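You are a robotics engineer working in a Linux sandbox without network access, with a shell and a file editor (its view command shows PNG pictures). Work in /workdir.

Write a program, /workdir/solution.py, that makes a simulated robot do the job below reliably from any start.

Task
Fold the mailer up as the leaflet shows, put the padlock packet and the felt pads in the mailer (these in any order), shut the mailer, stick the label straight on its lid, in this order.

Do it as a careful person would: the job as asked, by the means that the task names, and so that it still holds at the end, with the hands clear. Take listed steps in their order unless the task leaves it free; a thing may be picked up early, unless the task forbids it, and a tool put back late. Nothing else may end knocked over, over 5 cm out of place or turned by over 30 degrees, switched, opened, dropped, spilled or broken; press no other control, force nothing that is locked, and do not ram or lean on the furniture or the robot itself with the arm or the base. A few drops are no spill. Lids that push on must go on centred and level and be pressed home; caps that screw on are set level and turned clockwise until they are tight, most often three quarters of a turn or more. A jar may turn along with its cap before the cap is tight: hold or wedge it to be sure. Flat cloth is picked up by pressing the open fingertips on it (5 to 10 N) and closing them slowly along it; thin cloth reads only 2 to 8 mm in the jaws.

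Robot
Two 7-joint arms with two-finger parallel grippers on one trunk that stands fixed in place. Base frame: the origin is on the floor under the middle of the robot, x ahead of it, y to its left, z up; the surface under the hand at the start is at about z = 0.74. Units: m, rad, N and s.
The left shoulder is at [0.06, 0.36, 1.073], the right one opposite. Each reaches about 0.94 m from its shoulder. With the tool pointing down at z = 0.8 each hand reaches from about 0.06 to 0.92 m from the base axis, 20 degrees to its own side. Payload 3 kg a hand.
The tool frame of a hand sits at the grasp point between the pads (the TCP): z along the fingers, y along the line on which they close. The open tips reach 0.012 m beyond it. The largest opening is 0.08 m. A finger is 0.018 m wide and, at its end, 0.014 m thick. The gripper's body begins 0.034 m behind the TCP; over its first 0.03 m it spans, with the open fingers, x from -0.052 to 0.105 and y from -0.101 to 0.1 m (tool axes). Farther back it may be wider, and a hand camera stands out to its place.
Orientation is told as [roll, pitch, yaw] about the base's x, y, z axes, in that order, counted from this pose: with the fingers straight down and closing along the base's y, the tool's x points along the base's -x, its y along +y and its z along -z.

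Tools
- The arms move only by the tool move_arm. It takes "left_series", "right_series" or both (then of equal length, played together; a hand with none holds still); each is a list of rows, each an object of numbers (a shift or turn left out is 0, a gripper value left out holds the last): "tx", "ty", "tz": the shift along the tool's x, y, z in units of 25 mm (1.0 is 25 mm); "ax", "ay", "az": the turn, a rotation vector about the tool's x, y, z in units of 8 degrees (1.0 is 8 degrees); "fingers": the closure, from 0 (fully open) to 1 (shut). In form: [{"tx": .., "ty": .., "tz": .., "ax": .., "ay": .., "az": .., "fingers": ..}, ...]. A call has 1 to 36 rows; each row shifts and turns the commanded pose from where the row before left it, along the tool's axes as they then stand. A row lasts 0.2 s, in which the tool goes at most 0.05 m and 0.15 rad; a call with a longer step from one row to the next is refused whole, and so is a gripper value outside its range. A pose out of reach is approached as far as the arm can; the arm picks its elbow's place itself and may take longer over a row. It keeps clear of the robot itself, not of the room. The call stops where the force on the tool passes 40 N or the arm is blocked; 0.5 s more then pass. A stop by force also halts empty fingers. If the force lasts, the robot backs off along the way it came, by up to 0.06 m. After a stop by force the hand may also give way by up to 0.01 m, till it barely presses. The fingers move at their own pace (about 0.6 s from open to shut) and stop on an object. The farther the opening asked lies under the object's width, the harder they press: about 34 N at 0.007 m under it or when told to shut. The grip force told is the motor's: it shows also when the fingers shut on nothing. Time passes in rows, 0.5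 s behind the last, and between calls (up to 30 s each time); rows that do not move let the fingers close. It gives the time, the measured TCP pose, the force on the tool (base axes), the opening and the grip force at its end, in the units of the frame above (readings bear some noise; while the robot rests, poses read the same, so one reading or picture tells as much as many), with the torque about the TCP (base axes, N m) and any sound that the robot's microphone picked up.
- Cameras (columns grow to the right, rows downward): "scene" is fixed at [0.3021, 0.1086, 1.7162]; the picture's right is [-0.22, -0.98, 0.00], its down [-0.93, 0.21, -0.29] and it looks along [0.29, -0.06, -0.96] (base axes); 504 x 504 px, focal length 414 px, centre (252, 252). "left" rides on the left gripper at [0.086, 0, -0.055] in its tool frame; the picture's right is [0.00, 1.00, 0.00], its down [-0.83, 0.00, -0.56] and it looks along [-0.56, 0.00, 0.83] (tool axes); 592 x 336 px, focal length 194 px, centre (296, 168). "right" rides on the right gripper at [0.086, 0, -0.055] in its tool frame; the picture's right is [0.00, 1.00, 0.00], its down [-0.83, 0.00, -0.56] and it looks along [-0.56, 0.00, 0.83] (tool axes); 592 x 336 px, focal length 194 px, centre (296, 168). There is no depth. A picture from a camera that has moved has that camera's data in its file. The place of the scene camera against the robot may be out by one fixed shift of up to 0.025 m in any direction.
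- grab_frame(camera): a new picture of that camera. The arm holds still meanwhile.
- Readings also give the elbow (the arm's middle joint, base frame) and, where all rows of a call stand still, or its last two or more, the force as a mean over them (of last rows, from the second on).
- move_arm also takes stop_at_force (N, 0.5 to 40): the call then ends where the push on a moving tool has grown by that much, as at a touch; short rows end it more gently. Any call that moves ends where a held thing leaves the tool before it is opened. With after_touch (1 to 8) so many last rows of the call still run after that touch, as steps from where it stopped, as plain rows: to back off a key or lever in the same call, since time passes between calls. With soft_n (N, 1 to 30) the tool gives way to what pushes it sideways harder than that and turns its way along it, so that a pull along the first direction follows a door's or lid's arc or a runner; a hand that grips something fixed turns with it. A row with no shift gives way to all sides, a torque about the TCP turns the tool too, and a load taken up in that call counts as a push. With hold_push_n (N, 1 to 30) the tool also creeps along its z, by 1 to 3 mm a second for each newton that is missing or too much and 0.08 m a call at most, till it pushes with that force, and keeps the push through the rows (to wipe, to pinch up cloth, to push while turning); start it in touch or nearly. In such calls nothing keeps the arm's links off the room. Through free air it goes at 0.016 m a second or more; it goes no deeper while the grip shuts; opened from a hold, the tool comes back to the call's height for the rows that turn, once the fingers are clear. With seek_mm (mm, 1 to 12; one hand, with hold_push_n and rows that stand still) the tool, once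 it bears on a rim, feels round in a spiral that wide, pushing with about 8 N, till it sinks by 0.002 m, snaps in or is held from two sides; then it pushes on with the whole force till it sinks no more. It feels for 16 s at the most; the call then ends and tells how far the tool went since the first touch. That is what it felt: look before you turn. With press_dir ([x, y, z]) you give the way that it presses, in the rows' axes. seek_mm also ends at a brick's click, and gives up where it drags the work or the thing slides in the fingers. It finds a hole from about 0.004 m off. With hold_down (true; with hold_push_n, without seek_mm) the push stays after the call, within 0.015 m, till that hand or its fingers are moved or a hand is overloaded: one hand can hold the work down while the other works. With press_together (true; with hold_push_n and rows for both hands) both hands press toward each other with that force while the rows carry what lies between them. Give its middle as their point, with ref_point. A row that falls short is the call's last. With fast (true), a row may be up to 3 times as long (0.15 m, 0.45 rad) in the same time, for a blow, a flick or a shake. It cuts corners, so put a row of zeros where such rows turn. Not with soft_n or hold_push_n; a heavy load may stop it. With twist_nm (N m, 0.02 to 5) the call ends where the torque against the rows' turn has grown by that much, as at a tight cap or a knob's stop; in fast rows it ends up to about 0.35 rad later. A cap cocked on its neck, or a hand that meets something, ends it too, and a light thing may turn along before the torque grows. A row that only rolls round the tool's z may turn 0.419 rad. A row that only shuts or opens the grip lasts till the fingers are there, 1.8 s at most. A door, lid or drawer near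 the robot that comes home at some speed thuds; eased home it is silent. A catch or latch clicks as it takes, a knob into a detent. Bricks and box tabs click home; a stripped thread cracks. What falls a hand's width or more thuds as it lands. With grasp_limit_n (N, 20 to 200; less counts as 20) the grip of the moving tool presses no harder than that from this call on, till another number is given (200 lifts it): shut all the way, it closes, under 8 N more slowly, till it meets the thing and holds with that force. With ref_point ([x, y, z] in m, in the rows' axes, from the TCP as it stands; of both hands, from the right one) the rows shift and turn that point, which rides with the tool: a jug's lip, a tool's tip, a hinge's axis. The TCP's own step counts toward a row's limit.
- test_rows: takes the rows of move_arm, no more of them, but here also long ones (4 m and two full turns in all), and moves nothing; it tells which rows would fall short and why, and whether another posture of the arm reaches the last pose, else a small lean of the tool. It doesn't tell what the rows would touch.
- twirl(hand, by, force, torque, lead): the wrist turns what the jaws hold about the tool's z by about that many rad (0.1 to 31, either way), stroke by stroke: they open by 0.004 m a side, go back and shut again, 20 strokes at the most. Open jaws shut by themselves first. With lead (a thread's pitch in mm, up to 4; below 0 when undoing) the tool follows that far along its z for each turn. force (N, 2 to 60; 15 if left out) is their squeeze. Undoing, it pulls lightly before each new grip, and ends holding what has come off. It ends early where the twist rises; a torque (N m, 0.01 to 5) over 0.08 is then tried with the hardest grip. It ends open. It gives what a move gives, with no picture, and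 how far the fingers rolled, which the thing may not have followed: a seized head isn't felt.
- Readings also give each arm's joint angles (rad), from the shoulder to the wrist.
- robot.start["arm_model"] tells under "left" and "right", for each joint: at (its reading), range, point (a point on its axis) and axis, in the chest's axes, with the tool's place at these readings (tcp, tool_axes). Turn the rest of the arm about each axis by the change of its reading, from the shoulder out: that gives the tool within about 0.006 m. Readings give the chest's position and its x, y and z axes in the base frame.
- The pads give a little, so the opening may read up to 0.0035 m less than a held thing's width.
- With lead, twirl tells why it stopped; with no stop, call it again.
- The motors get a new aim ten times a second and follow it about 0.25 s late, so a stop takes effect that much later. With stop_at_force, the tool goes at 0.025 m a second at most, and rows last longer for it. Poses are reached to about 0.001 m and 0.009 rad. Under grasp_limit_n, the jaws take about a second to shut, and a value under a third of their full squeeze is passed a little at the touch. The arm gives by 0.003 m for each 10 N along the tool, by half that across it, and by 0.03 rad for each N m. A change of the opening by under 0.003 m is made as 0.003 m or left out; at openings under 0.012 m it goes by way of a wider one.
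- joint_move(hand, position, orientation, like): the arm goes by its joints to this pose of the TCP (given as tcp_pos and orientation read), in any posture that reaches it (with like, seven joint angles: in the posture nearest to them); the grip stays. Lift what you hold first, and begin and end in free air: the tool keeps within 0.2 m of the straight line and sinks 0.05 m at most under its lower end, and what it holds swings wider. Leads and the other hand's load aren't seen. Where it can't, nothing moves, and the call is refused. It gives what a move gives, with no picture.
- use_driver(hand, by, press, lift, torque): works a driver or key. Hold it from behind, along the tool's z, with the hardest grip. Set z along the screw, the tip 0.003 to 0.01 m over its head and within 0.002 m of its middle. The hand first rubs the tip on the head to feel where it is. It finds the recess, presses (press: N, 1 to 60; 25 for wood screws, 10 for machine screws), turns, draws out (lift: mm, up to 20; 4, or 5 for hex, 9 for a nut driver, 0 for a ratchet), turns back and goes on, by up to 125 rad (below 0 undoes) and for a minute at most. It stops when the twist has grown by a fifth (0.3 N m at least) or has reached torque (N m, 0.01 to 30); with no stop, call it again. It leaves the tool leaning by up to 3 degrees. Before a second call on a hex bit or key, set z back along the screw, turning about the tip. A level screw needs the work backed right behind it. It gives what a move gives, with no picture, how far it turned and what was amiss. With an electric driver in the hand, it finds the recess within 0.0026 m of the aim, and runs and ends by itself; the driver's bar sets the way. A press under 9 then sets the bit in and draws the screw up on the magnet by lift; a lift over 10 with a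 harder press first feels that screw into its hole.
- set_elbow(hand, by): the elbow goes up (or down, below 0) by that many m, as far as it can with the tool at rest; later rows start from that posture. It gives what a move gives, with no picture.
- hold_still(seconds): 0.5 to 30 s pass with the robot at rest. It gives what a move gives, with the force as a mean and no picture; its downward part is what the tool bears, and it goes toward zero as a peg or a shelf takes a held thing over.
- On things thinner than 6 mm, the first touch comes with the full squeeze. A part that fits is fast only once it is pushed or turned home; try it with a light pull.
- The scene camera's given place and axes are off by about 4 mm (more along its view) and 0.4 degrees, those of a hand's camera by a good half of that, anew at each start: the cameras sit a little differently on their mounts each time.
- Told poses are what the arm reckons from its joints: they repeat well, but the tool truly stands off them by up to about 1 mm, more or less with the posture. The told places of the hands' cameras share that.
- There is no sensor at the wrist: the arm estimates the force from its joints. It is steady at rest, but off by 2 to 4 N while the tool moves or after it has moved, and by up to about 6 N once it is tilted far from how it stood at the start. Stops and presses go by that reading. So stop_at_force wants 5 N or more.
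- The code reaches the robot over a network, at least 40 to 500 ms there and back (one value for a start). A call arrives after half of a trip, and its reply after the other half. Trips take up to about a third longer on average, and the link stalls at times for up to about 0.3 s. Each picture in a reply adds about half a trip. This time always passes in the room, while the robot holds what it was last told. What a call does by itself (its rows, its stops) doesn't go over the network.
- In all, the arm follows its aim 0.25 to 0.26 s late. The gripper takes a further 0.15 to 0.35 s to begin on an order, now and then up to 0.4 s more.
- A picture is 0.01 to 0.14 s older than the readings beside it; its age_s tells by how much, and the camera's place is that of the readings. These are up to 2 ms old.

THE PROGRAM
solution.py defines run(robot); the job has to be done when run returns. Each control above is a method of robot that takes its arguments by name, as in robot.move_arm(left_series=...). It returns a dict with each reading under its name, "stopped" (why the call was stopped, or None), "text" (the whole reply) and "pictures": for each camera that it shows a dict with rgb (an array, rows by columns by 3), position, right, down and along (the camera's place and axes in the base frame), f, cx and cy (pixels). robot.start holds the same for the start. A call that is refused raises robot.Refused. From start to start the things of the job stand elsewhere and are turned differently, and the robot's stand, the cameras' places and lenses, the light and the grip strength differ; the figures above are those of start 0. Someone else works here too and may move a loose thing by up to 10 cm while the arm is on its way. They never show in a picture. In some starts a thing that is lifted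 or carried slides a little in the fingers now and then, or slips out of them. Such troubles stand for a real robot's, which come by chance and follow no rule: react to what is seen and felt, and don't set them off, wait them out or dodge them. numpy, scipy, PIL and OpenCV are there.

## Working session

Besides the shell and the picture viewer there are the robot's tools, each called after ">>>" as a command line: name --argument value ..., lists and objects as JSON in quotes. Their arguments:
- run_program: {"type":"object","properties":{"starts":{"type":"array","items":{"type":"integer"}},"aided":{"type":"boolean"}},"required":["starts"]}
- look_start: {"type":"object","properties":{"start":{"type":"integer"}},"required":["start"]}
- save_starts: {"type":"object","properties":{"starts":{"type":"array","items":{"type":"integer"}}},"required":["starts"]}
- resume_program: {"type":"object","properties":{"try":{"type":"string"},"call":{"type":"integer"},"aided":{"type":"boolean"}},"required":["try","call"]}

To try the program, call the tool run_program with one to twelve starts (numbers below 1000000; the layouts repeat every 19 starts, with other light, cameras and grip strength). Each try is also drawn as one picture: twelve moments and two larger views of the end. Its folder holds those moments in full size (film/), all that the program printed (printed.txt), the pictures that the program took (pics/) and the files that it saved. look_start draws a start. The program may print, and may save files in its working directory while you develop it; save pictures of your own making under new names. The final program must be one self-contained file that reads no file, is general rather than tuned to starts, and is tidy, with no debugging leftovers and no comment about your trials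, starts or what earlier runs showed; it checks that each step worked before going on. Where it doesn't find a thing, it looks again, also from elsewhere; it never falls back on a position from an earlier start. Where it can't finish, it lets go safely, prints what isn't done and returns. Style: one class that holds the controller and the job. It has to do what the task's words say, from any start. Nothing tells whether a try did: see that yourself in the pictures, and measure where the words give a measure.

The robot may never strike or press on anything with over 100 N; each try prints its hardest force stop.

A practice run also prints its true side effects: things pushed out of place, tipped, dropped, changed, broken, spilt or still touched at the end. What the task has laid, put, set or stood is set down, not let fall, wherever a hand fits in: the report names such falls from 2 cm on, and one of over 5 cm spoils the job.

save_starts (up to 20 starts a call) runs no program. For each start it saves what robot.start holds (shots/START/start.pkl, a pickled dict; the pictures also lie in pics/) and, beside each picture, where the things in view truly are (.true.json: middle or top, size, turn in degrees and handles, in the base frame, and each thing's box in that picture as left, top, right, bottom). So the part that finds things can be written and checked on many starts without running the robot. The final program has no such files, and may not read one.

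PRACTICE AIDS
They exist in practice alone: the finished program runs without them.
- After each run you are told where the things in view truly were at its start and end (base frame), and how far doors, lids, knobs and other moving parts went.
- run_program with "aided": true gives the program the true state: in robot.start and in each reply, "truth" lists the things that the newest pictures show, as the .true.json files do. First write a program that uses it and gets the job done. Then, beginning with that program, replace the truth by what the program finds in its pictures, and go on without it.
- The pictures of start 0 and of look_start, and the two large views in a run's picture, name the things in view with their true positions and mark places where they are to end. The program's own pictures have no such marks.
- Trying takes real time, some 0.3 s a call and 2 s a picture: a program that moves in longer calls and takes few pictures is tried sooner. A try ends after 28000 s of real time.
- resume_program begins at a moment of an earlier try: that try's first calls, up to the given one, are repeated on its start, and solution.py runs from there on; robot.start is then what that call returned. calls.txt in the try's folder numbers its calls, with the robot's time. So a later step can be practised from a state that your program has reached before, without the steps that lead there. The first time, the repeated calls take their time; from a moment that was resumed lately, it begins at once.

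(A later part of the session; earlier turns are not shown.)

>>> run_program --starts '[209,224,215,210,225,218,217,214]' --aided true

```text
start 209: the program ran to its end; ended at 409 s after 164 calls; force stops 5, the hardest at 46 N; side effects: order front is still touched; picture: runs/061_start209/film.png
truly, at the start (base frame, m): mailer middle [0.5, 0.056, 0.741], turned -118.0 degrees; padlock packet middle [0.691, 0.295, 0.765], turned -19.0 degrees; mailer inside top [0.503, 0.054, 0.743], turned -118.0 degrees; felt pads middle [0.729, 0.387, 0.763], turned -28.0 degrees; address label middle [0.631, -0.258, 0.815], turned -68.0 degrees; order board middle [0.71, 0.341, 0.747], turned -23.0 degrees; mailer left inner wall middle [0.593, 0.232, 0.741], turned to 0.0 degrees (shut 90.0, open 0.0); label feeder middle [0.668, -0.243, 0.777], turned -68.0 degrees; mailer left wall top middle [0.577, 0.202, 0.741], turned to 0.0 degrees (shut 90.0, open 0.0); mailer left outer wall middle [0.56, 0.171, 0.741], turned to -0.0 degrees (shut 90.0, open 0.0); mailer right lid wing middle [0.607, -0.126, 0.741], turned to 0.0 degrees (shut 90.0, open 0.0); mailer left front ear middle [0.477, 0.205, 0.741], turned to -0.0 degrees (shut 90.0, open 0.0); mailer tuck flap middle [0.734, -0.068, 0.741], turned to -0.0 degrees (shut 90.0, open 0.0); mailer lid middle [0.658, -0.028, 0.741], turned to -0.0 degrees (shut 90.0, open 0.0); mailer left back ear middle [0.635, 0.121, 0.741], turned to 0.0 degrees (shut 90.0, open 0.0); mailer right back ear middle [0.522, -0.093, 0.741], turned to 0.0 degrees (shut 90.0, open 0.0)
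truly, at the end (base frame, m): mailer middle [0.461, 0.147, 0.742], turned -90.0 degrees; padlock packet middle [0.691, 0.295, 0.765], turned -19.0 degrees; mailer inside top [0.465, 0.147, 0.743], turned -90.0 degrees; felt pads middle [0.729, 0.387, 0.763], turned -28.0 degrees; address label middle [0.631, -0.258, 0.815], turned -68.0 degrees; mailer front wall middle [0.402, 0.147, 0.773], turned to 90.4 degrees (shut 90.0, open 0.0); mailer left wall top middle [0.46, 0.242, 0.805], turned to 92.0 degrees (shut 90.0, open 0.0); mailer left inner wall middle [0.46, 0.239, 0.774], turned to 87.4 degrees (shut 90.0, open 0.0); mailer left outer wall middle [0.46, 0.246, 0.773], turned to 89.6 degrees (shut 90.0, open 0.0); mailer right inner wall middle [0.461, -0.052, 0.743], turned to 0.7 degrees (shut 90.0, open 0.0); mailer right wall top middle [0.461, -0.018, 0.742], turned to 0.7 degrees (shut 90.0, open 0.0); mailer right outer wall middle [0.461, 0.017, 0.742], turned to 0.1 degrees (shut 90.0, open 0.0); mailer right front ear middle [0.428, 0.051, 0.772], turned to 86.3 degrees (shut 90.0, open 0.0); mailer right back ear middle [0.493, 0.054, 0.772], turned to 92.9 degrees (shut 90.0, open 0.0); mailer back wall middle [0.519, 0.147, 0.774], turned to 90.4 degrees (shut 90.0, open 0.0); mailer right lid wing middle [0.563, 0.037, 0.842], turned to -0.7 degrees (shut 90.0, open 0.0)
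truly, parts that move: mailer left inner wall turns from 90 (shut) to 0 (open) degrees: 0 at the start, 0 to 104.8 on the way, 87.4 at the end; mailer left wall top turns from 90 (shut) to 0 (open) degrees: 0 at the start, 0 to 97.9 on the way, 92 at the end; mailer left outer wall turns from 90 (shut) to 0 (open) degrees: -0 at the start, -0 to 90.4 on the way, 89.6 at the end; mailer right lid wing turns from 90 (shut) to 0 (open) degrees: 0 at the start, -0.7 to 0 on the way, -0.7 at the end; mailer left front ear turns from 90 (shut) to 0 (open) degrees: -0 at the start, -49.8 to 150.8 on the way, 89.5 at the end; mailer tuck flap turns from 90 (shut) to 0 (open) degrees: -0 at the start, -1.3 to 103.9 on the way, 56 at the end; mailer lid turns from 90 (shut) to 0 (open) degrees: -0 at the start, -91.3 to 3.5 on the way, -50.2 at the end; mailer left back ear turns from 90 (shut) to 0 (open) degrees: 0 at the start, -6.7 to 147 on the way, 89.5 at the end

start 224: the program ran to its end; ended at 720 s after 307 calls; force stops 1, the hardest at 40 N; side effects: none; picture: runs/061_start224/film.png
truly, at the start (base frame, m): mailer middle [0.388, 0.029, 0.741], turned -112.0 degrees; padlock packet middle [0.45, 0.408, 0.765], turned -25.0 degrees; mailer inside top [0.392, 0.027, 0.743], turned -112.0 degrees; felt pads middle [0.498, 0.495, 0.763], turned -34.0 degrees; address label middle [0.539, -0.245, 0.815], turned -68.0 degrees; mailer leaflet middle [0.816, -0.029, 0.873], turned -92.0 degrees; mailer tuck flap middle [0.633, -0.07, 0.741], turned to -0.0 degrees (shut 90.0, open 0.0); mailer lid middle [0.554, -0.038, 0.741], turned to -0.0 degrees (shut 90.0, open 0.0); mailer left lid wing middle [0.596, 0.064, 0.741], turned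 to 0.0 degrees (shut 90.0, open 0.0); order board middle [0.474, 0.452, 0.747], turned -29.0 degrees; mailer left inner wall middle [0.462, 0.214, 0.741], turned to 0.0 degrees (shut 90.0, open 0.0); label feeder middle [0.577, -0.229, 0.777], turned -68.0 degrees; mailer left wall top middle [0.449, 0.182, 0.741], turned to 0.0 degrees (shut 90.0, open 0.0); mailer right lid wing middle [0.514, -0.141, 0.741], turned to 0.0 degrees (shut 90.0, open 0.0); mailer left front ear middle [0.35, 0.175, 0.741], turned to -0.0 degrees (shut 90.0, open 0.0); mailer left outer wall middle [0.436, 0.149, 0.741], turned to -0.0 degrees (shut 90.0, open 0.0)
truly, at the end (base frame, m): address label middle [0.434, -0.01, 0.804], turned -89.0 degrees; mailer lid middle [0.436, 0.011, 0.802], turned to 91.4 degrees (shut 90.0, open 0.0); mailer right wall top middle [0.438, -0.084, 0.804], turned to 92.7 degrees (shut 90.0, open 0.0); mailer back wall middle [0.494, 0.012, 0.773], turned to 90.9 degrees (shut 90.0, open 0.0); mailer right lid wing middle [0.438, -0.076, 0.779], turned to 89.7 degrees (shut 90.0, open 0.0); mailer right inner wall middle [0.438, -0.08, 0.773], turned to 86.6 degrees (shut 90.0, open 0.0); mailer right outer wall middle [0.438, -0.087, 0.773], turned to 89.6 degrees (shut 90.0, open 0.0); mailer left wall top middle [0.434, 0.106, 0.804], turned to 92.3 degrees (shut 90.0, open 0.0); mailer tuck flap middle [0.379, 0.01, 0.772], turned to 88.1 degrees (shut 90.0, open 0.0); mailer front wall middle [0.376, 0.01, 0.773], turned to 89.4 degrees (shut 90.0, open 0.0); mailer right front ear middle [0.405, -0.085, 0.772], turned to 89.5 degrees (shut 90.0, open 0.0); mailer left lid wing middle [0.435, 0.098, 0.779], turned to 90.4 degrees (shut 90.0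, open 0.0); mailer left inner wall middle [0.434, 0.103, 0.773], turned to 87.0 degrees (shut 90.0, open 0.0); mailer left outer wall middle [0.434, 0.11, 0.773], turned to 89.6 degrees (shut 90.0, open 0.0); mailer left front ear middle [0.401, 0.106, 0.772], turned to 89.5 degrees (shut 90.0, open 0.0); label feeder middle [0.577, -0.229, 0.777], turned -68.0 degrees
truly, parts that move: mailer tuck flap turns from 90 (shut) to 0 (open) degrees: -0 at the start, -1.3 to 116.8 on the way, 88.1 at the end; mailer lid turns from 90 (shut) to 0 (open) degrees: -0 at the start, -88.3 to 91.4 on the way, 91.4 at the end; mailer left lid wing turns from 90 (shut) to 0 (open) degrees: 0 at the start, 0 to 160 on the way, 90.4 at the end; mailer left inner wall turns from 90 (shut) to 0 (open) degrees: 0 at the start, 0 to 109.9 on the way, 87 at the end; mailer left wall top turns from 90 (shut) to 0 (open) degrees: 0 at the start, -0.1 to 99.1 on the way, 92.3 at the end; mailer right lid wing turns from 90 (shut) to 0 (open) degrees: 0 at the start, 0 to 158.8 on the way, 89.7 at the end; mailer left front ear turns from 90 (shut) to 0 (open) degrees: -0 at the start, -59.3 to 150.1 on the way, 89.5 at the end; mailer left outer wall turns from 90 (shut) to 0 (open) degrees: -0 at the start, -0 to 90.4 on the way, 89.6 at the end

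start 215: the program ran to its end; ended at 820 s after 318 calls; force stops 0; side effects: none; picture: runs/061_start215/film.png
truly, at the start (base frame, m): mailer middle [0.384, 0.053, 0.741], turned -71.0 degrees; padlock packet middle [0.574, 0.46, 0.765], turned -167.0 degrees; mailer inside top [0.388, 0.055, 0.743], turned -71.0 degrees; felt pads middle [0.589, 0.361, 0.763], turned -176.0 degrees; address label middle [0.557, -0.241, 0.815], turned -77.0 degrees; mailer right wall top middle [0.437, -0.103, 0.741], turned to 0.0 degrees (shut 90.0, open 0.0); mailer right outer wall middle [0.426, -0.07, 0.741], turned to -0.0 degrees (shut 90.0, open 0.0); mailer right back ear middle [0.507, -0.033, 0.741], turned to 0.0 degrees (shut 90.0, open 0.0); mailer right inner wall middle [0.448, -0.135, 0.741], turned to 0.0 degrees (shut 90.0, open 0.0); mailer right front ear middle [0.338, -0.09, 0.741], turned to -0.0 degrees (shut 90.0, open 0.0); label feeder middle [0.597, -0.232, 0.777], turned -77.0 degrees; mailer right lid wing middle [0.59, 0.007, 0.741], turned to 0.0 degrees (shut 90.0, open 0.0); mailer back wall middle [0.47, 0.082, 0.741], turned to -0.0 degrees (shut 90.0, open 0.0); mailer lid middle [0.554, 0.111, 0.741], turned to -0.0 degrees (shut 90.0, open 0.0); mailer front wall middle [0.298, 0.024, 0.741], turned to 0.0 degrees (shut 90.0, open 0.0); order board middle [0.581, 0.41, 0.747], turned -171.0 degrees
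truly, at the end (base frame, m): address label middle [0.445, -0.025, 0.804], turned -91.0 degrees; mailer lid middle [0.447, -0.003, 0.802], turned to 91.5 degrees (shut 90.0, open 0.0); mailer right wall top middle [0.446, -0.098, 0.804], turned to 92.7 degrees (shut 90.0, open 0.0); mailer back wall middle [0.505, -0.003, 0.773], turned to 90.8 degrees (shut 90.0, open 0.0); mailer right lid wing middle [0.447, -0.089, 0.779], turned to 90.4 degrees (shut 90.0, open 0.0); mailer right inner wall middle [0.446, -0.094, 0.773], turned to 86.6 degrees (shut 90.0, open 0.0); mailer right outer wall middle [0.446, -0.101, 0.773], turned to 89.6 degrees (shut 90.0, open 0.0); mailer left wall top middle [0.447, 0.093, 0.804], turned to 91.6 degrees (shut 90.0, open 0.0); mailer tuck flap middle [0.39, -0.002, 0.772], turned to 88.1 degrees (shut 90.0, open 0.0); mailer front wall middle [0.387, -0.002, 0.773], turned to 89.4 degrees (shut 90.0, open 0.0); mailer right front ear middle [0.413, -0.097, 0.772], turned to 89.5 degrees (shut 90.0, open 0.0); mailer left lid wing middle [0.448, 0.084, 0.779], turned to 91.4 degrees (shut 90.0, open 0.0); mailer left inner wall middle [0.447, 0.089, 0.773], turned to 87.8 degrees (shut 90.0, open 0.0); mailer left outer wall middle [0.447, 0.096, 0.773], turned to 89.6 degrees (shut 90.0, open 0.0); mailer left front ear middle [0.414, 0.093, 0.772], turned to 89.5 degrees (shut 90.0, open 0.0); label feeder middle [0.596, -0.232, 0.777], turned -77.0 degrees
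truly, parts that move: mailer right wall top turns from 90 (shut) to 0 (open) degrees: 0 at the start, -0.1 to 99.1 on the way, 92.7 at the end; mailer right outer wall turns from 90 (shut) to 0 (open) degrees: -0 at the start, -0 to 90.4 on the way, 89.6 at the end; mailer right back ear turns from 90 (shut) to 0 (open) degrees: 0 at the start, -6.4 to 161.1 on the way, 89.5 at the end; mailer right inner wall turns from 90 (shut) to 0 (open) degrees: 0 at the start, 0 to 110.7 on the way, 86.6 at the end; mailer right front ear turns from 90 (shut) to 0 (open) degrees: -0 at the start, -59.4 to 151.6 on the way, 89.5 at the end; mailer right lid wing turns from 90 (shut) to 0 (open) degrees: 0 at the start, -1.2 to 159.3 on the way, 90.4 at the end; mailer back wall turns from 90 (shut) to 0 (open) degrees: -0 at the start, -0 to 138 on the way, 90.8 at the end; mailer lid turns from 90 (shut) to 0 (open) degrees: -0 at the start, -89.5 to 91.5 on the way, 91.5 at the end

start 210: the program ran to its end; ended at 768 s after 303 calls; force stops 0; side effects: none; picture: runs/061_start210/film.png
truly, at the start (base frame, m): mailer middle [0.359, 0.06, 0.741], turned -77.0 degrees; padlock packet middle [0.517, 0.408, 0.765], turned 124.0 degrees; mailer inside top [0.363, 0.061, 0.743], turned -77.0 degrees; felt pads middle [0.43, 0.358, 0.763], turned 115.0 degrees; address label middle [0.551, -0.35, 0.815], turned -70.0 degrees; mailer right lid wing middle [0.56, -0.005, 0.741], turned to 0.0 degrees (shut 90.0, open 0.0); mailer right back ear middle [0.474, -0.037, 0.741], turned to 0.0 degrees (shut 90.0, open 0.0); order board middle [0.473, 0.383, 0.747], turned 120.0 degrees; mailer right wall top middle [0.398, -0.1, 0.741], turned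 to 0.0 degrees (shut 90.0, open 0.0); mailer right outer wall middle [0.39, -0.066, 0.741], turned to -0.0 degrees (shut 90.0, open 0.0); mailer right inner wall middle [0.406, -0.133, 0.741], turned to 0.0 degrees (shut 90.0, open 0.0); mailer lid middle [0.534, 0.102, 0.741], turned to -0.0 degrees (shut 90.0, open 0.0); mailer back wall middle [0.448, 0.082, 0.741], turned to -0.0 degrees (shut 90.0, open 0.0); mailer tuck flap middle [0.617, 0.122, 0.741], turned to -0.0 degrees (shut 90.0, open 0.0); mailer leaflet middle [0.837, -0.023, 0.873], turned -88.0 degrees; mailer right front ear middle [0.301, -0.078, 0.741], turned to -0.0 degrees (shut 90.0, open 0.0)
truly, at the end (base frame, m): address label middle [0.452, -0.02, 0.804], turned -91.0 degrees; mailer lid middle [0.449, 0.0, 0.802], turned to 91.5 degrees (shut 90.0, open 0.0); mailer right wall top middle [0.447, -0.095, 0.804], turned to 92.9 degrees (shut 90.0, open 0.0); mailer back wall middle [0.507, -0.001, 0.773], turned to 90.8 degrees (shut 90.0, open 0.0); mailer right lid wing middle [0.448, -0.086, 0.779], turned to 91.1 degrees (shut 90.0, open 0.0); mailer right inner wall middle [0.447, -0.091, 0.773], turned to 86.5 degrees (shut 90.0, open 0.0); mailer left wall top middle [0.45, 0.095, 0.804], turned to 91.5 degrees (shut 90.0, open 0.0); mailer right outer wall middle [0.447, -0.098, 0.773], turned to 89.6 degrees (shut 90.0, open 0.0); mailer tuck flap middle [0.392, 0.001, 0.772], turned to 88.1 degrees (shut 90.0, open 0.0); mailer front wall middle [0.389, 0.001, 0.773], turned to 89.5 degrees (shut 90.0, open 0.0); mailer right front ear middle [0.414, -0.094, 0.772], turned to 89.5 degrees (shut 90.0, open 0.0); mailer left lid wing middle [0.451, 0.087, 0.779], turned to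 90.6 degrees (shut 90.0, open 0.0); mailer left inner wall middle [0.45, 0.091, 0.773], turned to 87.8 degrees (shut 90.0, open 0.0); mailer left outer wall middle [0.45, 0.099, 0.773], turned to 89.6 degrees (shut 90.0, open 0.0); mailer left front ear middle [0.417, 0.096, 0.772], turned to 89.5 degrees (shut 90.0, open 0.0); order board middle [0.473, 0.383, 0.747], turned 120.0 degrees
truly, parts that move: mailer right lid wing turns from 90 (shut) to 0 (open) degrees: 0 at the start, 0 to 160.6 on the way, 91.1 at the end; mailer right back ear turns from 90 (shut) to 0 (open) degrees: 0 at the start, -5.1 to 161 on the way, 89.5 at the end; mailer right wall top turns from 90 (shut) to 0 (open) degrees: 0 at the start, -0.1 to 99.1 on the way, 92.9 at the end; mailer right outer wall turns from 90 (shut) to 0 (open) degrees: -0 at the start, -0 to 90.4 on the way, 89.6 at the end; mailer right inner wall turns from 90 (shut) to 0 (open) degrees: 0 at the start, 0 to 110.3 on the way, 86.5 at the end; mailer lid turns from 90 (shut) to 0 (open) degrees: -0 at the start, -88.7 to 91.5 on the way, 91.5 at the end; mailer back wall turns from 90 (shut) to 0 (open) degrees: -0 at the start, -0 to 137.3 on the way, 90.8 at the end; mailer tuck flap turns from 90 (shut) to 0 (open) degrees: -0 at the start, -1.3 to 114.5 on the way, 88.1 at the end

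start 225: the program ran to its end; ended at 735 s after 320 calls; force stops 1, the hardest at 42 N; side effects: none; picture: runs/061_start225/film.png
truly, at the start (base frame, m): mailer middle [0.41, -0.054, 0.741], turned -102.0 degrees; padlock packet middle [0.535, 0.275, 0.765], turned 84.0 degrees; mailer inside top [0.414, -0.055, 0.743], turned -102.0 degrees; felt pads middle [0.437, 0.293, 0.763], turned 75.0 degrees; address label middle [0.557, -0.362, 0.815], turned -120.0 degrees; mailer right lid wing middle [0.563, -0.2, 0.741], turned to 0.0 degrees (shut 90.0, open 0.0); mailer right back ear middle [0.472, -0.192, 0.741], turned to 0.0 degrees (shut 90.0, open 0.0); mailer lid middle [0.586, -0.092, 0.741], turned to -0.0 degrees (shut 90.0, open 0.0); label feeder middle [0.592, -0.382, 0.777], turned -120.0 degrees; mailer back wall middle [0.499, -0.073, 0.741], turned to -0.0 degrees (shut 90.0, open 0.0); mailer tuck flap middle [0.669, -0.11, 0.741], turned to -0.0 degrees (shut 90.0, open 0.0); mailer right outer wall middle [0.383, -0.181, 0.741], turned to -0.0 degrees (shut 90.0, open 0.0); order board middle [0.486, 0.284, 0.747], turned 80.0 degrees; mailer left lid wing middle [0.61, 0.015, 0.741], turned to 0.0 degrees (shut 90.0, open 0.0); mailer left back ear middle [0.523, 0.045, 0.741], turned to 0.0 degrees (shut 90.0, open 0.0); mailer right front ear middle [0.297, -0.154, 0.741], turned to -0.0 degrees (shut 90.0, open 0.0)
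truly, at the end (base frame, m): address label middle [0.448, -0.072, 0.804], turned -90.0 degrees; mailer lid middle [0.451, -0.051, 0.802], turned to 91.5 degrees (shut 90.0, open 0.0); mailer right wall top middle [0.45, -0.146, 0.804], turned to 92.9 degrees (shut 90.0, open 0.0); mailer back wall middle [0.509, -0.051, 0.773], turned to 90.8 degrees (shut 90.0, open 0.0); mailer right lid wing middle [0.451, -0.138, 0.779], turned to 90.0 degrees (shut 90.0, open 0.0); mailer right inner wall middle [0.45, -0.142, 0.773], turned to 86.4 degrees (shut 90.0, open 0.0); mailer left wall top middle [0.45, 0.045, 0.805], turned to 90.2 degrees (shut 90.0, open 0.0); mailer tuck flap middle [0.394, -0.05, 0.772], turned to 88.1 degrees (shut 90.0, open 0.0); mailer front wall middle [0.391, -0.05, 0.773], turned to 89.4 degrees (shut 90.0, open 0.0); mailer right outer wall middle [0.45, -0.149, 0.773], turned to 89.6 degrees (shut 90.0, open 0.0); mailer right front ear middle [0.417, -0.146, 0.772], turned to 89.5 degrees (shut 90.0, open 0.0); mailer left lid wing middle [0.451, 0.036, 0.779], turned to 90.2 degrees (shut 90.0, open 0.0); mailer left inner wall middle [0.45, 0.041, 0.773], turned to 89.2 degrees (shut 90.0, open 0.0); mailer left outer wall middle [0.45, 0.048, 0.773], turned to 89.6 degrees (shut 90.0, open 0.0); mailer left front ear middle [0.417, 0.045, 0.772], turned to 89.5 degrees (shut 90.0, open 0.0); order board middle [0.486, 0.284, 0.747], turned 80.0 degrees
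truly, parts that move: mailer right lid wing turns from 90 (shut) to 0 (open) degrees: 0 at the start, 0 to 158.9 on the way, 90 at the end; mailer right back ear turns from 90 (shut) to 0 (open) degrees: 0 at the start, -9.3 to 160.4 on the way, 89.5 at the end; mailer lid turns from 90 (shut) to 0 (open) degrees: -0 at the start, -91.7 to 91.5 on the way, 91.5 at the end; mailer back wall turns from 90 (shut) to 0 (open) degrees: -0 at the start, -0 to 139.4 on the way, 90.8 at the end; mailer tuck flap turns from 90 (shut) to 0 (open) degrees: -0 at the start, -1.3 to 111.5 on the way, 88.1 at the end; mailer right outer wall turns from 90 (shut) to 0 (open) degrees: -0 at the start, -0 to 90.4 on the way, 89.6 at the end; mailer left lid wing turns from 90 (shut) to 0 (open) degrees: 0 at the start, 0 to 160 on the way, 90.2 at the end; mailer left back ear turns from 90 (shut) to 0 (open) degrees: 0 at the start, -9.3 to 148.1 on the way, 89.5 at the end

start 218: the program ran to its end; ended at 714 s after 302 calls; force stops 0; side effects: none; picture: runs/061_start218/film.png
truly, at the start (base frame, m): mailer middle [0.476, -0.07, 0.741], turned -58.0 degrees; padlock packet middle [0.472, 0.295, 0.765], turned -158.0 degrees; mailer inside top [0.479, -0.068, 0.743], turned -58.0 degrees; felt pads middle [0.502, 0.2, 0.763], turned -167.0 degrees; address label middle [0.54, -0.449, 0.815], turned -75.0 degrees; mailer right front ear middle [0.465, -0.22, 0.741], turned to -0.0 degrees (shut 90.0, open 0.0); mailer left lid wing middle [0.569, 0.119, 0.741], turned to 0.0 degrees (shut 90.0, open 0.0); order board middle [0.487, 0.247, 0.747], turned -162.0 degrees; mailer right wall top middle [0.564, -0.21, 0.741], turned to 0.0 degrees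 (shut 90.0, open 0.0); mailer right outer wall middle [0.545, -0.18, 0.741], turned to -0.0 degrees (shut 90.0, open 0.0); mailer right inner wall middle [0.582, -0.239, 0.741], turned to 0.0 degrees (shut 90.0, open 0.0); mailer tuck flap middle [0.7, 0.071, 0.741], turned to -0.0 degrees (shut 90.0, open 0.0); label feeder middle [0.579, -0.438, 0.777], turned -75.0 degrees; mailer front wall middle [0.4, -0.119, 0.741], turned to 0.0 degrees (shut 90.0, open 0.0); mailer lid middle [0.628, 0.026, 0.741], turned to -0.0 degrees (shut 90.0, open 0.0); mailer left back ear middle [0.486, 0.08, 0.741], turned to 0.0 degrees (shut 90.0, open 0.0)
truly, at the end (base frame, m): address label middle [0.451, -0.143, 0.804], turned -90.0 degrees; mailer lid middle [0.452, -0.123, 0.802], turned to 91.5 degrees (shut 90.0, open 0.0); mailer right wall top middle [0.452, -0.218, 0.804], turned to 92.8 degrees (shut 90.0, open 0.0); mailer back wall middle [0.51, -0.122, 0.773], turned to 90.8 degrees (shut 90.0, open 0.0); mailer right lid wing middle [0.453, -0.21, 0.779], turned to 90.3 degrees (shut 90.0, open 0.0); mailer right inner wall middle [0.452, -0.214, 0.773], turned to 86.6 degrees (shut 90.0, open 0.0); mailer left wall top middle [0.451, -0.027, 0.804], turned to 91.6 degrees (shut 90.0, open 0.0); mailer right outer wall middle [0.452, -0.221, 0.773], turned to 89.6 degrees (shut 90.0, open 0.0); mailer tuck flap middle [0.395, -0.123, 0.772], turned to 88.1 degrees (shut 90.0, open 0.0); mailer front wall middle [0.392, -0.123, 0.773], turned to 89.3 degrees (shut 90.0, open 0.0); mailer right front ear middle [0.419, -0.218, 0.772], turned to 89.5 degrees (shut 90.0, open 0.0); mailer left lid wing middle [0.452, -0.036, 0.779], turned to 90.3 degrees (shut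 90.0, open 0.0); mailer left inner wall middle [0.451, -0.031, 0.773], turned to 87.7 degrees (shut 90.0, open 0.0); mailer left outer wall middle [0.451, -0.024, 0.773], turned to 89.6 degrees (shut 90.0, open 0.0); mailer left front ear middle [0.417, -0.028, 0.772], turned to 89.5 degrees (shut 90.0, open 0.0); order board middle [0.487, 0.247, 0.747], turned -162.0 degrees
truly, parts that move: mailer right front ear turns from 90 (shut) to 0 (open) degrees: -0 at the start, -58.4 to 153.1 on the way, 89.5 at the end; mailer left lid wing turns from 90 (shut) to 0 (open) degrees: 0 at the start, 0 to 159.7 on the way, 90.3 at the end; mailer right wall top turns from 90 (shut) to 0 (open) degrees: 0 at the start, -0.1 to 99.2 on the way, 92.8 at the end; mailer right outer wall turns from 90 (shut) to 0 (open) degrees: -0 at the start, -0 to 90.4 on the way, 89.6 at the end; mailer right inner wall turns from 90 (shut) to 0 (open) degrees: 0 at the start, 0 to 110.4 on the way, 86.6 at the end; mailer tuck flap turns from 90 (shut) to 0 (open) degrees: -0 at the start, -1.3 to 114.9 on the way, 88.1 at the end; mailer front wall turns from 90 (shut) to 0 (open) degrees: 0 at the start, 0 to 156.6 on the way, 89.3 at the end; mailer lid turns from 90 (shut) to 0 (open) degrees: -0 at the start, -87.9 to 91.5 on the way, 91.5 at the end

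start 217: the program ran to its end; ended at 692 s after 300 calls; force stops 0; side effects: none; picture: runs/061_start217/film.png
truly, at the start (base frame, m): mailer middle [0.366, -0.046, 0.741], turned -103.0 degrees; padlock packet middle [0.405, 0.326, 0.765], turned -123.0 degrees; mailer inside top [0.37, -0.047, 0.743], turned -103.0 degrees; felt pads middle [0.485, 0.266, 0.763], turned -132.0 degrees; address label middle [0.494, -0.344, 0.815], turned -94.0 degrees; order board middle [0.445, 0.296, 0.747], turned -127.0 degrees; mailer leaflet middle [0.774, -0.025, 0.873], turned -101.0 degrees; mailer tuck flap middle [0.624, -0.107, 0.741], turned to -0.0 degrees (shut 90.0, open 0.0); label feeder middle [0.534, -0.346, 0.777], turned -94.0 degrees; mailer right lid wing middle [0.516, -0.195, 0.741], turned to 0.0 degrees (shut 90.0, open 0.0); mailer lid middle [0.541, -0.088, 0.741], turned to -0.0 degrees (shut 90.0, open 0.0); mailer left inner wall middle [0.412, 0.148, 0.741], turned to 0.0 degrees (shut 90.0, open 0.0); mailer right back ear middle [0.425, -0.185, 0.741], turned to 0.0 degrees (shut 90.0, open 0.0); mailer left wall top middle [0.404, 0.114, 0.741], turned to 0.0 degrees (shut 90.0, open 0.0); towel middle [0.622, 0.586, 0.761], its own corners [[0.586, 0.559, 0.743], [0.672, 0.481, 0.743], [0.651, 0.742, 0.745], [0.488, 0.587, 0.744]], 30% lying open; mailer back wall middle [0.454, -0.067, 0.741], turned to -0.0 degrees (shut 90.0, open 0.0)
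truly, at the end (base frame, m): mailer middle [0.405, -0.071, 0.741], turned -89.0 degrees; address label middle [0.403, -0.089, 0.804], turned -89.0 degrees; mailer lid middle [0.406, -0.071, 0.802], turned to 91.5 degrees (shut 90.0, open 0.0); mailer right wall top middle [0.406, -0.166, 0.804], turned to 92.8 degrees (shut 90.0, open 0.0); mailer back wall middle [0.463, -0.07, 0.773], turned to 90.8 degrees (shut 90.0, open 0.0); mailer right lid wing middle [0.407, -0.158, 0.779], turned to 90.2 degrees (shut 90.0, open 0.0); mailer right inner wall middle [0.406, -0.162, 0.773], turned to 86.5 degrees (shut 90.0, open 0.0); mailer left wall top middle [0.404, 0.025, 0.804], turned to 91.9 degrees (shut 90.0, open 0.0); mailer tuck flap middle [0.349, -0.071, 0.772], turned to 88.1 degrees (shut 90.0, open 0.0); mailer right outer wall middle [0.406, -0.169, 0.773], turned to 89.6 degrees (shut 90.0, open 0.0); mailer front wall middle [0.346, -0.071, 0.773], turned to 89.5 degrees (shut 90.0, open 0.0); mailer right front ear middle [0.373, -0.166, 0.772], turned to 89.5 degrees (shut 90.0, open 0.0); mailer left lid wing middle [0.405, 0.016, 0.779], turned to 90.3 degrees (shut 90.0, open 0.0); mailer left inner wall middle [0.404, 0.021, 0.773], turned to 87.5 degrees (shut 90.0, open 0.0); mailer left outer wall middle [0.404, 0.028, 0.773], turned to 89.6 degrees (shut 90.0, open 0.0); mailer left front ear middle [0.371, 0.024, 0.772], turned to 89.5 degrees (shut 90.0, open 0.0)
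truly, parts that move: mailer tuck flap turns from 90 (shut) to 0 (open) degrees: -0 at the start, -1.3 to 113.7 on the way, 88.1 at the end; mailer right lid wing turns from 90 (shut) to 0 (open) degrees: 0 at the start, -1.4 to 159.8 on the way, 90.2 at the end; mailer lid turns from 90 (shut) to 0 (open) degrees: -0 at the start, -90.7 to 91.5 on the way, 91.5 at the end; mailer left inner wall turns from 90 (shut) to 0 (open) degrees: 0 at the start, 0 to 104 on the way, 87.5 at the end; mailer right back ear turns from 90 (shut) to 0 (open) degrees: 0 at the start, -8.8 to 160.2 on the way, 89.5 at the end; mailer left wall top turns from 90 (shut) to 0 (open) degrees: 0 at the start, 0 to 99.1 on the way, 91.9 at the end; mailer back wall turns from 90 (shut) to 0 (open) degrees: -0 at the start, -0 to 139.1 on the way, 90.8 at the end; mailer left lid wing turns from 90 (shut) to 0 (open) degrees: 0 at the start, 0 to 159.7 on the way, 90.3 at the end

start 214: the program ran to its end; ended at 712 s after 322 calls; force stops 1, the hardest at 40 N; side effects: order label is still touched; picture: runs/061_start214/film.png
truly, at the start (base frame, m): mailer middle [0.364, -0.017, 0.741], turned -96.0 degrees; padlock packet middle [0.432, 0.334, 0.765], turned 16.0 degrees; mailer inside top [0.368, -0.017, 0.743], turned -96.0 degrees; felt pads middle [0.411, 0.431, 0.763], turned 7.0 degrees; address label middle [0.569, -0.284, 0.815], turned -114.0 degrees; order board middle [0.422, 0.383, 0.747], turned 12.0 degrees; mailer back wall middle [0.454, -0.027, 0.741], turned to -0.0 degrees (shut 90.0, open 0.0); mailer lid middle [0.542, -0.037, 0.741], turned to -0.0 degrees (shut 90.0, open 0.0); mailer right back ear middle [0.439, -0.147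, 0.741], turned to 0.0 degrees (shut 90.0, open 0.0); mailer right lid wing middle [0.53, -0.147, 0.741], turned to 0.0 degrees (shut 90.0, open 0.0); mailer right outer wall middle [0.349, -0.146, 0.741], turned to -0.0 degrees (shut 90.0, open 0.0); mailer tuck flap middle [0.627, -0.047, 0.741], turned to -0.0 degrees (shut 90.0, open 0.0); mailer left inner wall middle [0.386, 0.181, 0.741], turned to 0.0 degrees (shut 90.0, open 0.0); mailer left lid wing middle [0.555, 0.073, 0.741], turned to 0.0 degrees (shut 90.0, open 0.0); mailer right wall top middle [0.345, -0.181, 0.741], turned to 0.0 degrees (shut 90.0, open 0.0); mailer left back ear middle [0.466, 0.094, 0.741], turned to 0.0 degrees (shut 90.0, open 0.0)
truly, at the end (base frame, m): address label middle [0.565, -0.295, 1.037], turned 180.0 degrees; mailer left wall top middle [0.448, 0.094, 0.804], turned to 91.4 degrees (shut 90.0, open 0.0); mailer left outer wall middle [0.448, 0.097, 0.773], turned to 89.6 degrees (shut 90.0, open 0.0); mailer left lid wing middle [0.448, 0.086, 0.779], turned to 90.0 degrees (shut 90.0, open 0.0); mailer left inner wall middle [0.448, 0.09, 0.773], turned to 88.0 degrees (shut 90.0, open 0.0); order board middle [0.422, 0.383, 0.747], turned 12.0 degrees; label feeder middle [0.606, -0.3, 0.777], turned -114.0 degrees; mailer lid middle [0.448, -0.001, 0.802], turned to 91.2 degrees (shut 90.0, open 0.0); mailer back wall middle [0.506, -0.001, 0.773], turned to 91.0 degrees (shut 90.0, open 0.0); mailer front wall middle [0.388, -0.001, 0.773], turned to 89.3 degrees (shut 90.0, open 0.0); mailer right wall top middle [0.447, -0.096, 0.804], turned to 93.0 degrees (shut 90.0, open 0.0); mailer right lid wing middle [0.448, -0.088, 0.779], turned to 90.1 degrees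 (shut 90.0, open 0.0); mailer right outer wall middle [0.447, -0.1, 0.773], turned to 89.6 degrees (shut 90.0, open 0.0); mailer leaflet middle [0.82, -0.001, 0.873], turned -87.0 degrees; orange t-shirt middle [0.671, -0.62, 0.772], its own corners (two of the hem, then the upper outer ends) [[0.586, -0.635, 0.742], [0.663, -0.617, 0.741], [0.719, -0.719, 0.741], [0.614, -0.546, 0.741]], the middle of its top edge [0.761, -0.648, 0.742], 20% lying open
truly, parts that move: mailer back wall turns from 90 (shut) to 0 (open) degrees: -0 at the start, -0 to 138.6 on the way, 91 at the end; mailer lid turns from 90 (shut) to 0 (open) degrees: -0 at the start, -91.7 to 91.2 on the way, 91.2 at the end; mailer right back ear turns from 90 (shut) to 0 (open) degrees: 0 at the start, -7.8 to 163.6 on the way, 89.5 at the end; mailer right lid wing turns from 90 (shut) to 0 (open) degrees: 0 at the start, -1.6 to 159.8 on the way, 90.1 at the end; mailer right outer wall turns from 90 (shut) to 0 (open) degrees: -0 at the start, -0 to 90.4 on the way, 89.6 at the end; mailer tuck flap turns from 90 (shut) to 0 (open) degrees: -0 at the start, -1.3 to 117.3 on the way, 88.4 at the end; mailer left inner wall turns from 90 (shut) to 0 (open) degrees: 0 at the start, 0 to 109.6 on the way, 88 at the end; mailer left lid wing turns from 90 (shut) to 0 (open) degrees: 0 at the start, 0 to 159.5 on the way, 90 at the end
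```

```bash
cd /workdir; ./chk 061 230; echo; cut -c1-280 runs/061_start209/log.txt | tail -30 | grep -v "^        "; echo; cut -c1-260 runs/061_start214/log.txt | tail -24
```

```text
209:159 403.2 raise_side_w:897 L[-68 -59 66] F[3 -0 6] g2.3/43N {f+/FW 0, f-/FW 0} R[205 -1 80] STOP row 4 (left hand):  at 46 N (th
209:160 404.5 raise_side_w:897 L[-66 -58 65] g2.5/43N {f+/FW 0, f-/FW 0} R[197 -7 91] STOP row 1 (left hand):  at 43 N (th
209:161 405.7 raise_side_w:897 L[-66 -57 65] g2.5/43N {f+/FW 0, f-/FW 0} R[195 -9 93] STOP row 1 (left hand):  at 40 N (th
209:162 406.9 raise_side_w:897 L[-66 -57 65] g2.5/43N {f+/FW 0, f-/FW 0} R[194 -9 93] STOP row 1 (left hand):  at 46 N (th
209:163 408.2 raise_side_w:897 L[-67 -56 65] F[2 -0 4] g2.5/43N {f+/FW 0, f-/FW 1} R[193 -10 93] STOP row 1 (left hand):  at 46 N (th
209:EXC Trouble('the arm is held up') [('f', 6), ('fold_mailer', 1260), ('wrap', 82), ('fold_right_side', 826), ('wrap', 82), ('raise_side', 853), ('raise_side_wall', 897), ('move', 433)]
210:== label_on_lid -> [19.9  3.6  1.7] LID=92 TF=88 add[20 4 64|1 t2] box[-0 0 1|1] t0: call 302, t=766 DONE
214:== grip_packet -> False ~LID=-50 ~TF=55 pad[-364 -22 25|9 t0] fel[-431 -39 23|7 t0] box[-2 -2 1|0] t0: call 190, t=466
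214:197 475.7 push_apart:990 L[-437 -35 44] STOP row 9 (left hand): the force on the tool changed by as much as was as
214:== grip_packet -> False ~LID=-50 TF=55 pad[-353 -20 25|9 t0] fel[-431 -39 23|7 t0] box[-2 -2 1|0] t0: call 199, t=481
214:206 492.1 grip_packet:1019 L[-353 -21 25] g69.5 STOP row 19 (left hand):  at 40 N (t
214:273 628.2 shut_lid:1157 R[-12 -31 121] g33.5 {f+/TF 0, f-/LID 0} STOP row 12 (right hand): the held thing left the tool; the commanded pose
214:EXC Trouble('the label cannot be found') [('f', 12), ('stick_label', 1242), ('wrap', 82), ('pick_label', 1199), ('find_label', 1195)]
215:192 535.3 lay_packet:1039 L[-461 -11 67] g37.7 STOP row 7 (left hand): the held thing left the tool; the commanded pose i
215:== lay_packet -> False LID=-48 TF=55 pad[-460 41 20|179 t13] fel[-362 140 23|-176 t0] box[1 1 1|0] t0: call 196, t=541
215:== label_on_lid -> [22.  -1.4  0.4] LID=92 TF=88 add[22 -2 64|-1 t2] box[-0 -1 1|0] t0: call 317, t=817 DONE
217:26  41.6 bend_front_c:701 L[-45 -140 19] | left hand out of reach, : row 8 (row 8: the arm would meet the robot's body; short by 0.02 m and 0.0 rad)
217:== label_on_lid -> [18.  -2.6 -0.3] TF=88 LID=92 add[18 -1 64|1 t2] box[0 1 1|1] t0: call 299, t=691 DONE
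218:== label_on_lid -> [20.   0.4 -0.4] TF=88 LID=92 add[20 -1 64|-0 t2] box[0 -1 1|-0] t0: call 301, t=712 DONE
224:124 301.2 roll_inner_w:929 L[-94 -8 31] g23.7 {body/lOW 1, body/lWT 0, body/lIW 1} STOP row 1 (left hand):  at 40 N (th
224:== label_on_lid -> [20.5 -2.2  0.1] TF=88 LID=91 add[21 -3 64|-0 t2] box[-0 -1 1|-0] t0: call 306, t=719 DONE
225:251 610.0 shut_lid:1157 R[-10 -33 120] F[3 -3 3] g34.5/2N {f+/TF 0, f-/LID 0} STOP row 12 (right hand): the held thing left the tool; the commanded pose
225:253 613.7 shut_lid:1158 R[-11 -39 108] F[2 -1 5] g39.6/3N {f+/TF 0, f-/LID 0} STOP row 7 (right hand):  at 42 N (t
225:== label_on_lid -> [20.  -1.4  0.3] LID=92 TF=88 add[23 -1 64|0 t2] box[2 1 1|0] t0: call 319, t=734 DONE

   look@840 moved 1 box [ 27. 448.   0.] err [-3.4  0.   0. ] BW:75 FW:90 lOW:46 LID:-13 | ~lOW=42 lFE=87 ~LID=-12 ~lBE=87 BW=69 FW=90 rFE=-22 box[3 0 1|0] t0
   more like {'left outer wall': 0.0} False -4307
== raise_side -> True ~lOW=42 lFE=87 ~LID=-12 ~lBE=87 BW=69 FW=90 rFE=-22 box[3 0 1|0] t0: call 106, t=260
   look@573 moved 4 box [ 30. 448.   0.] err [-0.7  0.1  0.1] BW:68 FW:91 lOW:43 LID:-12 | lOW=42 lFE=87 ~LID=-12 lBE=84 ~BW=69 ~FW=90 rFE=-22 box[1 -0 1|-0] t0
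== take_flap lOW=41 ~lFE=87 TF=14 LID=-10 lBE=84 BW=67 ~FW=90 ~rFE=-22 box[1 2 4|-0] t3: call 113, t=274
== stand_lid ~lOW=41 ~lFE=87 TF=6 LID=-9 lBE=85 BW=89 FW=90 ~rFE=-22 box[-0 2 1|-0] t0: call 114, t=277
== crease_wall_top lWT=54 lOW=50 lFE=87 TF=7 LID=-10 lBE=87 BW=90 FW=90 ~rFE=-22 box[1 1 1|-0] t0: call 117, t=289
123 310.1 roll_inner_w:928 L[-95 -7 32] e[-1 1 10|1] F[-6 -1 28] g10.1/22N {body/lOW 2, body/lWT 0, body/lIW 0, f+/lFE 2, f+/lOW 0, f+/lWT 0, f-/lFE 2, f-/lIW 0} | heard: click, click
== roll_inner_wall -> True lIW=86 lWT=93 lOW=90 lFE=90 TF=6 LID=-10 lBE=90 BW=90 ~FW=89 ~rFE=-22 box[1 4 1|-0] t0: call 125, t=315
== bend_lid_back lIW=87 lWT=92 lOW=90 lFE=90 TF=56 LID=-50 lBE=90 BW=91 FW=89 ~rFE=-22 box[1 4 1|-0] t0: call 132, t=336
== fold_left_side lIW=87 lWT=92 lOW=90 lFE=90 TF=56 LID=-50 lBE=90 BW=91 FW=89 ~rFE=-22 box[1 4 1|-0] t0: call 132, t=336
   look@821 moved 4 box [ 30. 452.   0.] err [-0.9  0.2  0.3] LID:-49 TF:56 | lIW=87 lWT=92 lOW=90 lFE=90 ~TF=56 LID=-50 lBE=90 ~BW=91 FW=89 ~rFE=-22 box[1 -0 1|-0] t0
== pinch_front_wall -> True lIW=87 lWT=92 lOW=90 lFE=90 ~TF=56 LID=-50 lBE=90 BW=91 FW=90 rFE=-22 box[-0 -0 2|-0] t0: call 140, t=349
   look@846 moved 2 box [-138.  458.    0.] err [-0.3  0.   0. ] FW:90 LID:-49 TF:56 | lIW=87 lWT=92 lOW=90 lFE=90 ~TF=56 LID=-50 lBE=90 BW=91 FW=90 rFE=-22 box[0 0 2|0] t0
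== fold_ears lIW=87 lWT=92 lOW=90 lFE=90 ~TF=56 ~LID=-50 lBE=90 rBE=93 ~BW=90 FW=90 rFE=86 box[-1 0 2|0] t0: call 154, t=394
   look@840 moved 1 box [-138.  458.    0.] err [1.3 0.  0. ] FW:90 LID:-49 TF:56 | lIW=87 lWT=92 lOW=90 lFE=90 ~TF=56 LID=-50 lBE=90 rBE=93 BW=90 FW=90 rFE=86 box[-1 0 2|0] t0
   more like {'right front ear': 0.0} False -96
   more like {'right back ear': 0.0} False -321
159 403.2 raise_side_w:897 L[-68 -59 66] F[3 -0 6] g2.3/43N {f+/FW 0, f-/FW 0} R[205 -1 80] STOP row 4 (left hand): the force on the tool passed its limit at 46 N (th
160 404.5 raise_side_w:897 L[-66 -58 65] g2.5/43N {f+/FW 0, f-/FW 0} R[197 -7 91] STOP row 1 (left hand): the force on the tool passed its limit at 43 N (th
161 405.7 raise_side_w:897 L[-66 -57 65] g2.5/43N {f+/FW 0, f-/FW 0} R[195 -9 93] STOP row 1 (left hand): the force on the tool passed its limit at 40 N (th
162 406.9 raise_side_w:897 L[-66 -57 65] g2.5/43N {f+/FW 0, f-/FW 0} R[194 -9 93] STOP row 1 (left hand): the force on the tool passed its limit at 46 N (th
163 408.2 raise_side_w:897 L[-67 -56 65] F[2 -0 4] g2.5/43N {f+/FW 0, f-/FW 1} R[193 -10 93] STOP row 1 (left hand): the force on the tool passed its limit at 46 N (th
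EXC Trouble('the arm is held up') [('f', 6), ('fold_mailer', 1260), ('wrap', 82), ('fold_right_side', 826), ('wrap', 82), ('raise_side', 853), ('raise_side_wall', 897), ('move', 433)]
   (exc) lIW=87 lWT=92 lOW=90 ~lFE=90 ~TF=56 ~LID=-50 ~lBE=90 rBE=93 BW=90 FW=90 rFE=86 box[-9 3 2|0] t0

   look@1124 moved 4 box [ -0. 445.  -0.] err [ 1.8  1.2 -0.1] LID:-44 rWG:92 TF:57 | ~BW=91 ~LID=-46 rBE=90 rWG=90 rOW=90 ~TF=57 lIW=88 rWT=93 lBE=90 rIW=86 lWT=92 lOW=90 lFE=90 ~FW=90 ~rFE=90 box[-2 -1 1|0] t0
   more like {'right lid wing': 10.0} False -255
   look@573 moved 0 box [ -0. 445.  -0.] err [ 1.9  1.  -0.1] LID:-44 rWG:92 TF:57 | ~BW=91 ~LID=-46 rBE=90 rWG=90 rOW=90 ~TF=57 lIW=88 rWT=93 lBE=90 rIW=86 lWT=92 lOW=90 lFE=90 ~FW=90 ~rFE=90 box[-2 -1 1|0] t0
== take_flap BW=90 LID=-46 rBE=90 rWG=90 rOW=90 TF=58 ~lIW=88 rWT=93 ~lBE=90 rIW=86 lWT=92 ~lOW=90 ~lFE=90 ~FW=90 rFE=90 box[-1 0 1|0] t0: call 255, t=584
== stand_lid BW=90 LID=-32 rBE=90 rWG=90 rOW=90 TF=44 ~lIW=88 rWT=93 ~lBE=90 rIW=86 lWT=92 ~lOW=90 ~lFE=90 ~FW=90 rFE=90 box[-2 -5 2|0] t0: call 256, t=586
== stand_lid BW=91 LID=-44 rBE=90 rWG=90 ~rOW=90 TF=56 lIW=88 lWG=90 rWT=93 lBE=90 ~rIW=86 lWT=92 lOW=90 ~lFE=90 ~FW=90 ~rFE=90 box[-2 0 2|0] t0: call 260, t=600
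== fold_wing ~BW=91 ~LID=-44 rBE=90 rWG=90 rOW=90 ~TF=56 lIW=88 lWG=90 rWT=93 lBE=90 rIW=86 lWT=92 lOW=90 lFE=90 ~FW=90 ~rFE=90 box[-2 -2 1|0] t0: call 262, t=607
   look@1124 moved 1 box [ -0. 445.  -0.] err [ 1.5  2.2 -0.2] lWG:82 LID:-44 rWG:89 TF:56 | ~BW=91 ~LID=-44 rBE=90 rWG=90 rOW=90 ~TF=56 lIW=88 lWG=90 rWT=93 lBE=90 rIW=86 lWT=92 lOW=90 lFE=90 ~FW=90 ~rFE=90 box[-1 -2 1|0] t0
   more like {'left lid wing': 10.0} False -974
== fold_wings ~BW=91 ~LID=-44 rBE=90 rWG=90 rOW=90 ~TF=56 lIW=88 lWG=90 rWT=93 lBE=90 rIW=86 lWT=92 lOW=90 lFE=90 ~FW=90 ~rFE=90 box[-1 -2 1|0] t0: call 264, t=607
273 628.2 shut_lid:1157 R[-12 -31 121] g33.5 {f+/TF 0, f-/LID 0} STOP row 12 (right hand): the held thing left the tool; the commanded pose
        ~BW=91 LID=52 ~rBE=90 rWG=90 ~rOW=90 TF=117 lIW=88 lWG=90 rWT=93 lBE=90 ~rIW=86 lWT=91 lOW=90 lFE=90 FW=90 ~rFE=90 box[-1 -1 1|0] t0
== shut_lid BW=91 LID=91 ~rBE=90 ~rWG=90 ~rOW=90 TF=88 lIW=88 lWG=90 rWT=93 lBE=90 ~rIW=86 lWT=91 lOW=90 lFE=90 FW=89 ~rFE=90 box[0 1 1|0] t0: call 283, t=643
   look@1176 moved 3 box [  2. 446.  -1.] err [ 1.9  0.4 -0.6] lWG:82 LID:97 rWG:89 TF:79 | ~BW=91 ~LID=91 rBE=90 rWG=90 rOW=90 ~TF=88 lIW=88 lWG=90 rWT=93 lBE=90 rIW=86 lWT=91 lOW=90 ~lFE=90 ~FW=89 rFE=90 box[-2 -0 1|1] t0
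== close_mailer ~BW=91 ~LID=91 rBE=90 rWG=90 rOW=90 ~TF=88 lIW=88 lWG=90 rWT=93 lBE=90 rIW=86 lWT=91 lOW=90 ~lFE=90 ~FW=89 rFE=90 box[-2 -0 1|1] t0: call 287, t=646
== pick_label -> True ~BW=91 ~LID=91 rBE=90 ~rWG=90 rOW=90 ~TF=88 lIW=88 lWG=90 rWT=93 lBE=90 rIW=86 lWT=91 lOW=90 lFE=90 ~FW=89 ~rFE=90 add[295 158 145|-23 t54] box[-2 -0 1|1] t0: call 297, t=670
   look@1215 moved 1 box [  2. 446.  -1.] err [ 1.9  0.4 -0.9]  | BW=91 LID=91 rBE=90 rWG=90 rOW=90 TF=88 ~lIW=88 ~lWG=90 rWT=93 ~lBE=90 rIW=86 lWT=91 ~lOW=90 ~lFE=90 FW=89 rFE=90 add[22 14 142|-0 t54] box[-2 -0 1|1] t0
== lay_label ~BW=91 LID=91 ~rBE=90 rWG=90 rOW=90 TF=88 ~lIW=88 lWG=90 rWT=93 ~lBE=90 rIW=86 lWT=91 ~lOW=90 lFE=90 FW=89 rFE=90 add[22 -73 106|-0 t54] box[-1 1 1|1] t0: call 306, t=694
307 695.9 label_on_lid:1235 R[21 -88 255] g10.5 LIM r q6=-0.57 | right hand out of reach, : row 4 (row 4: joint 6, 7 at its end (1 is at the shoulder); short by 0.025 m and 0.0 rad)
        ~BW=91 LID=91 ~rBE=90 rWG=90 rOW=90 TF=88 ~lIW=88 lWG=90 rWT=93 ~lBE=90 rIW=86 lWT=91 lOW=90 ~lFE=90 FW=89 rFE=90 add[23 -72 222|-1 t56] box[-1 1 1|1] t0
   look@1236 moved 1 box [  2. 446.  -0.] err [ 0.7 -0.5 -0.2]  | BW=91 LID=91 rBE=90 rWG=90 rOW=90 TF=88 ~lIW=88 ~lWG=90 rWT=93 ~lBE=90 rIW=86 lWT=91 ~lOW=90 ~lFE=90 FW=89 rFE=90 add[15 10 135|257 t90] box[-1 1 1|0] t0
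== label_on_lid BW=91 LID=91 rBE=90 rWG=90 rOW=90 TF=88 ~lIW=88 ~lWG=90 rWT=93 ~lBE=90 rIW=86 lWT=91 ~lOW=90 ~lFE=90 FW=89 rFE=90 add[15 10 135|257 t90] box[-1 1 1|0] t0: call 311, t=701
EXC Trouble('the label cannot be found') [('f', 12), ('stick_label', 1242), ('wrap', 82), ('pick_label', 1199), ('find_label', 1195)]
   (exc) BW=91 LID=91 ~rBE=90 rWG=90 rOW=90 TF=88 lIW=88 lWG=90 rWT=93 ~lBE=90 ~rIW=86 lWT=91 lOW=90 ~lFE=90 FW=89 ~rFE=90 add[293 120 297|270 t90] ~box[-1 1 1|0] t0
```

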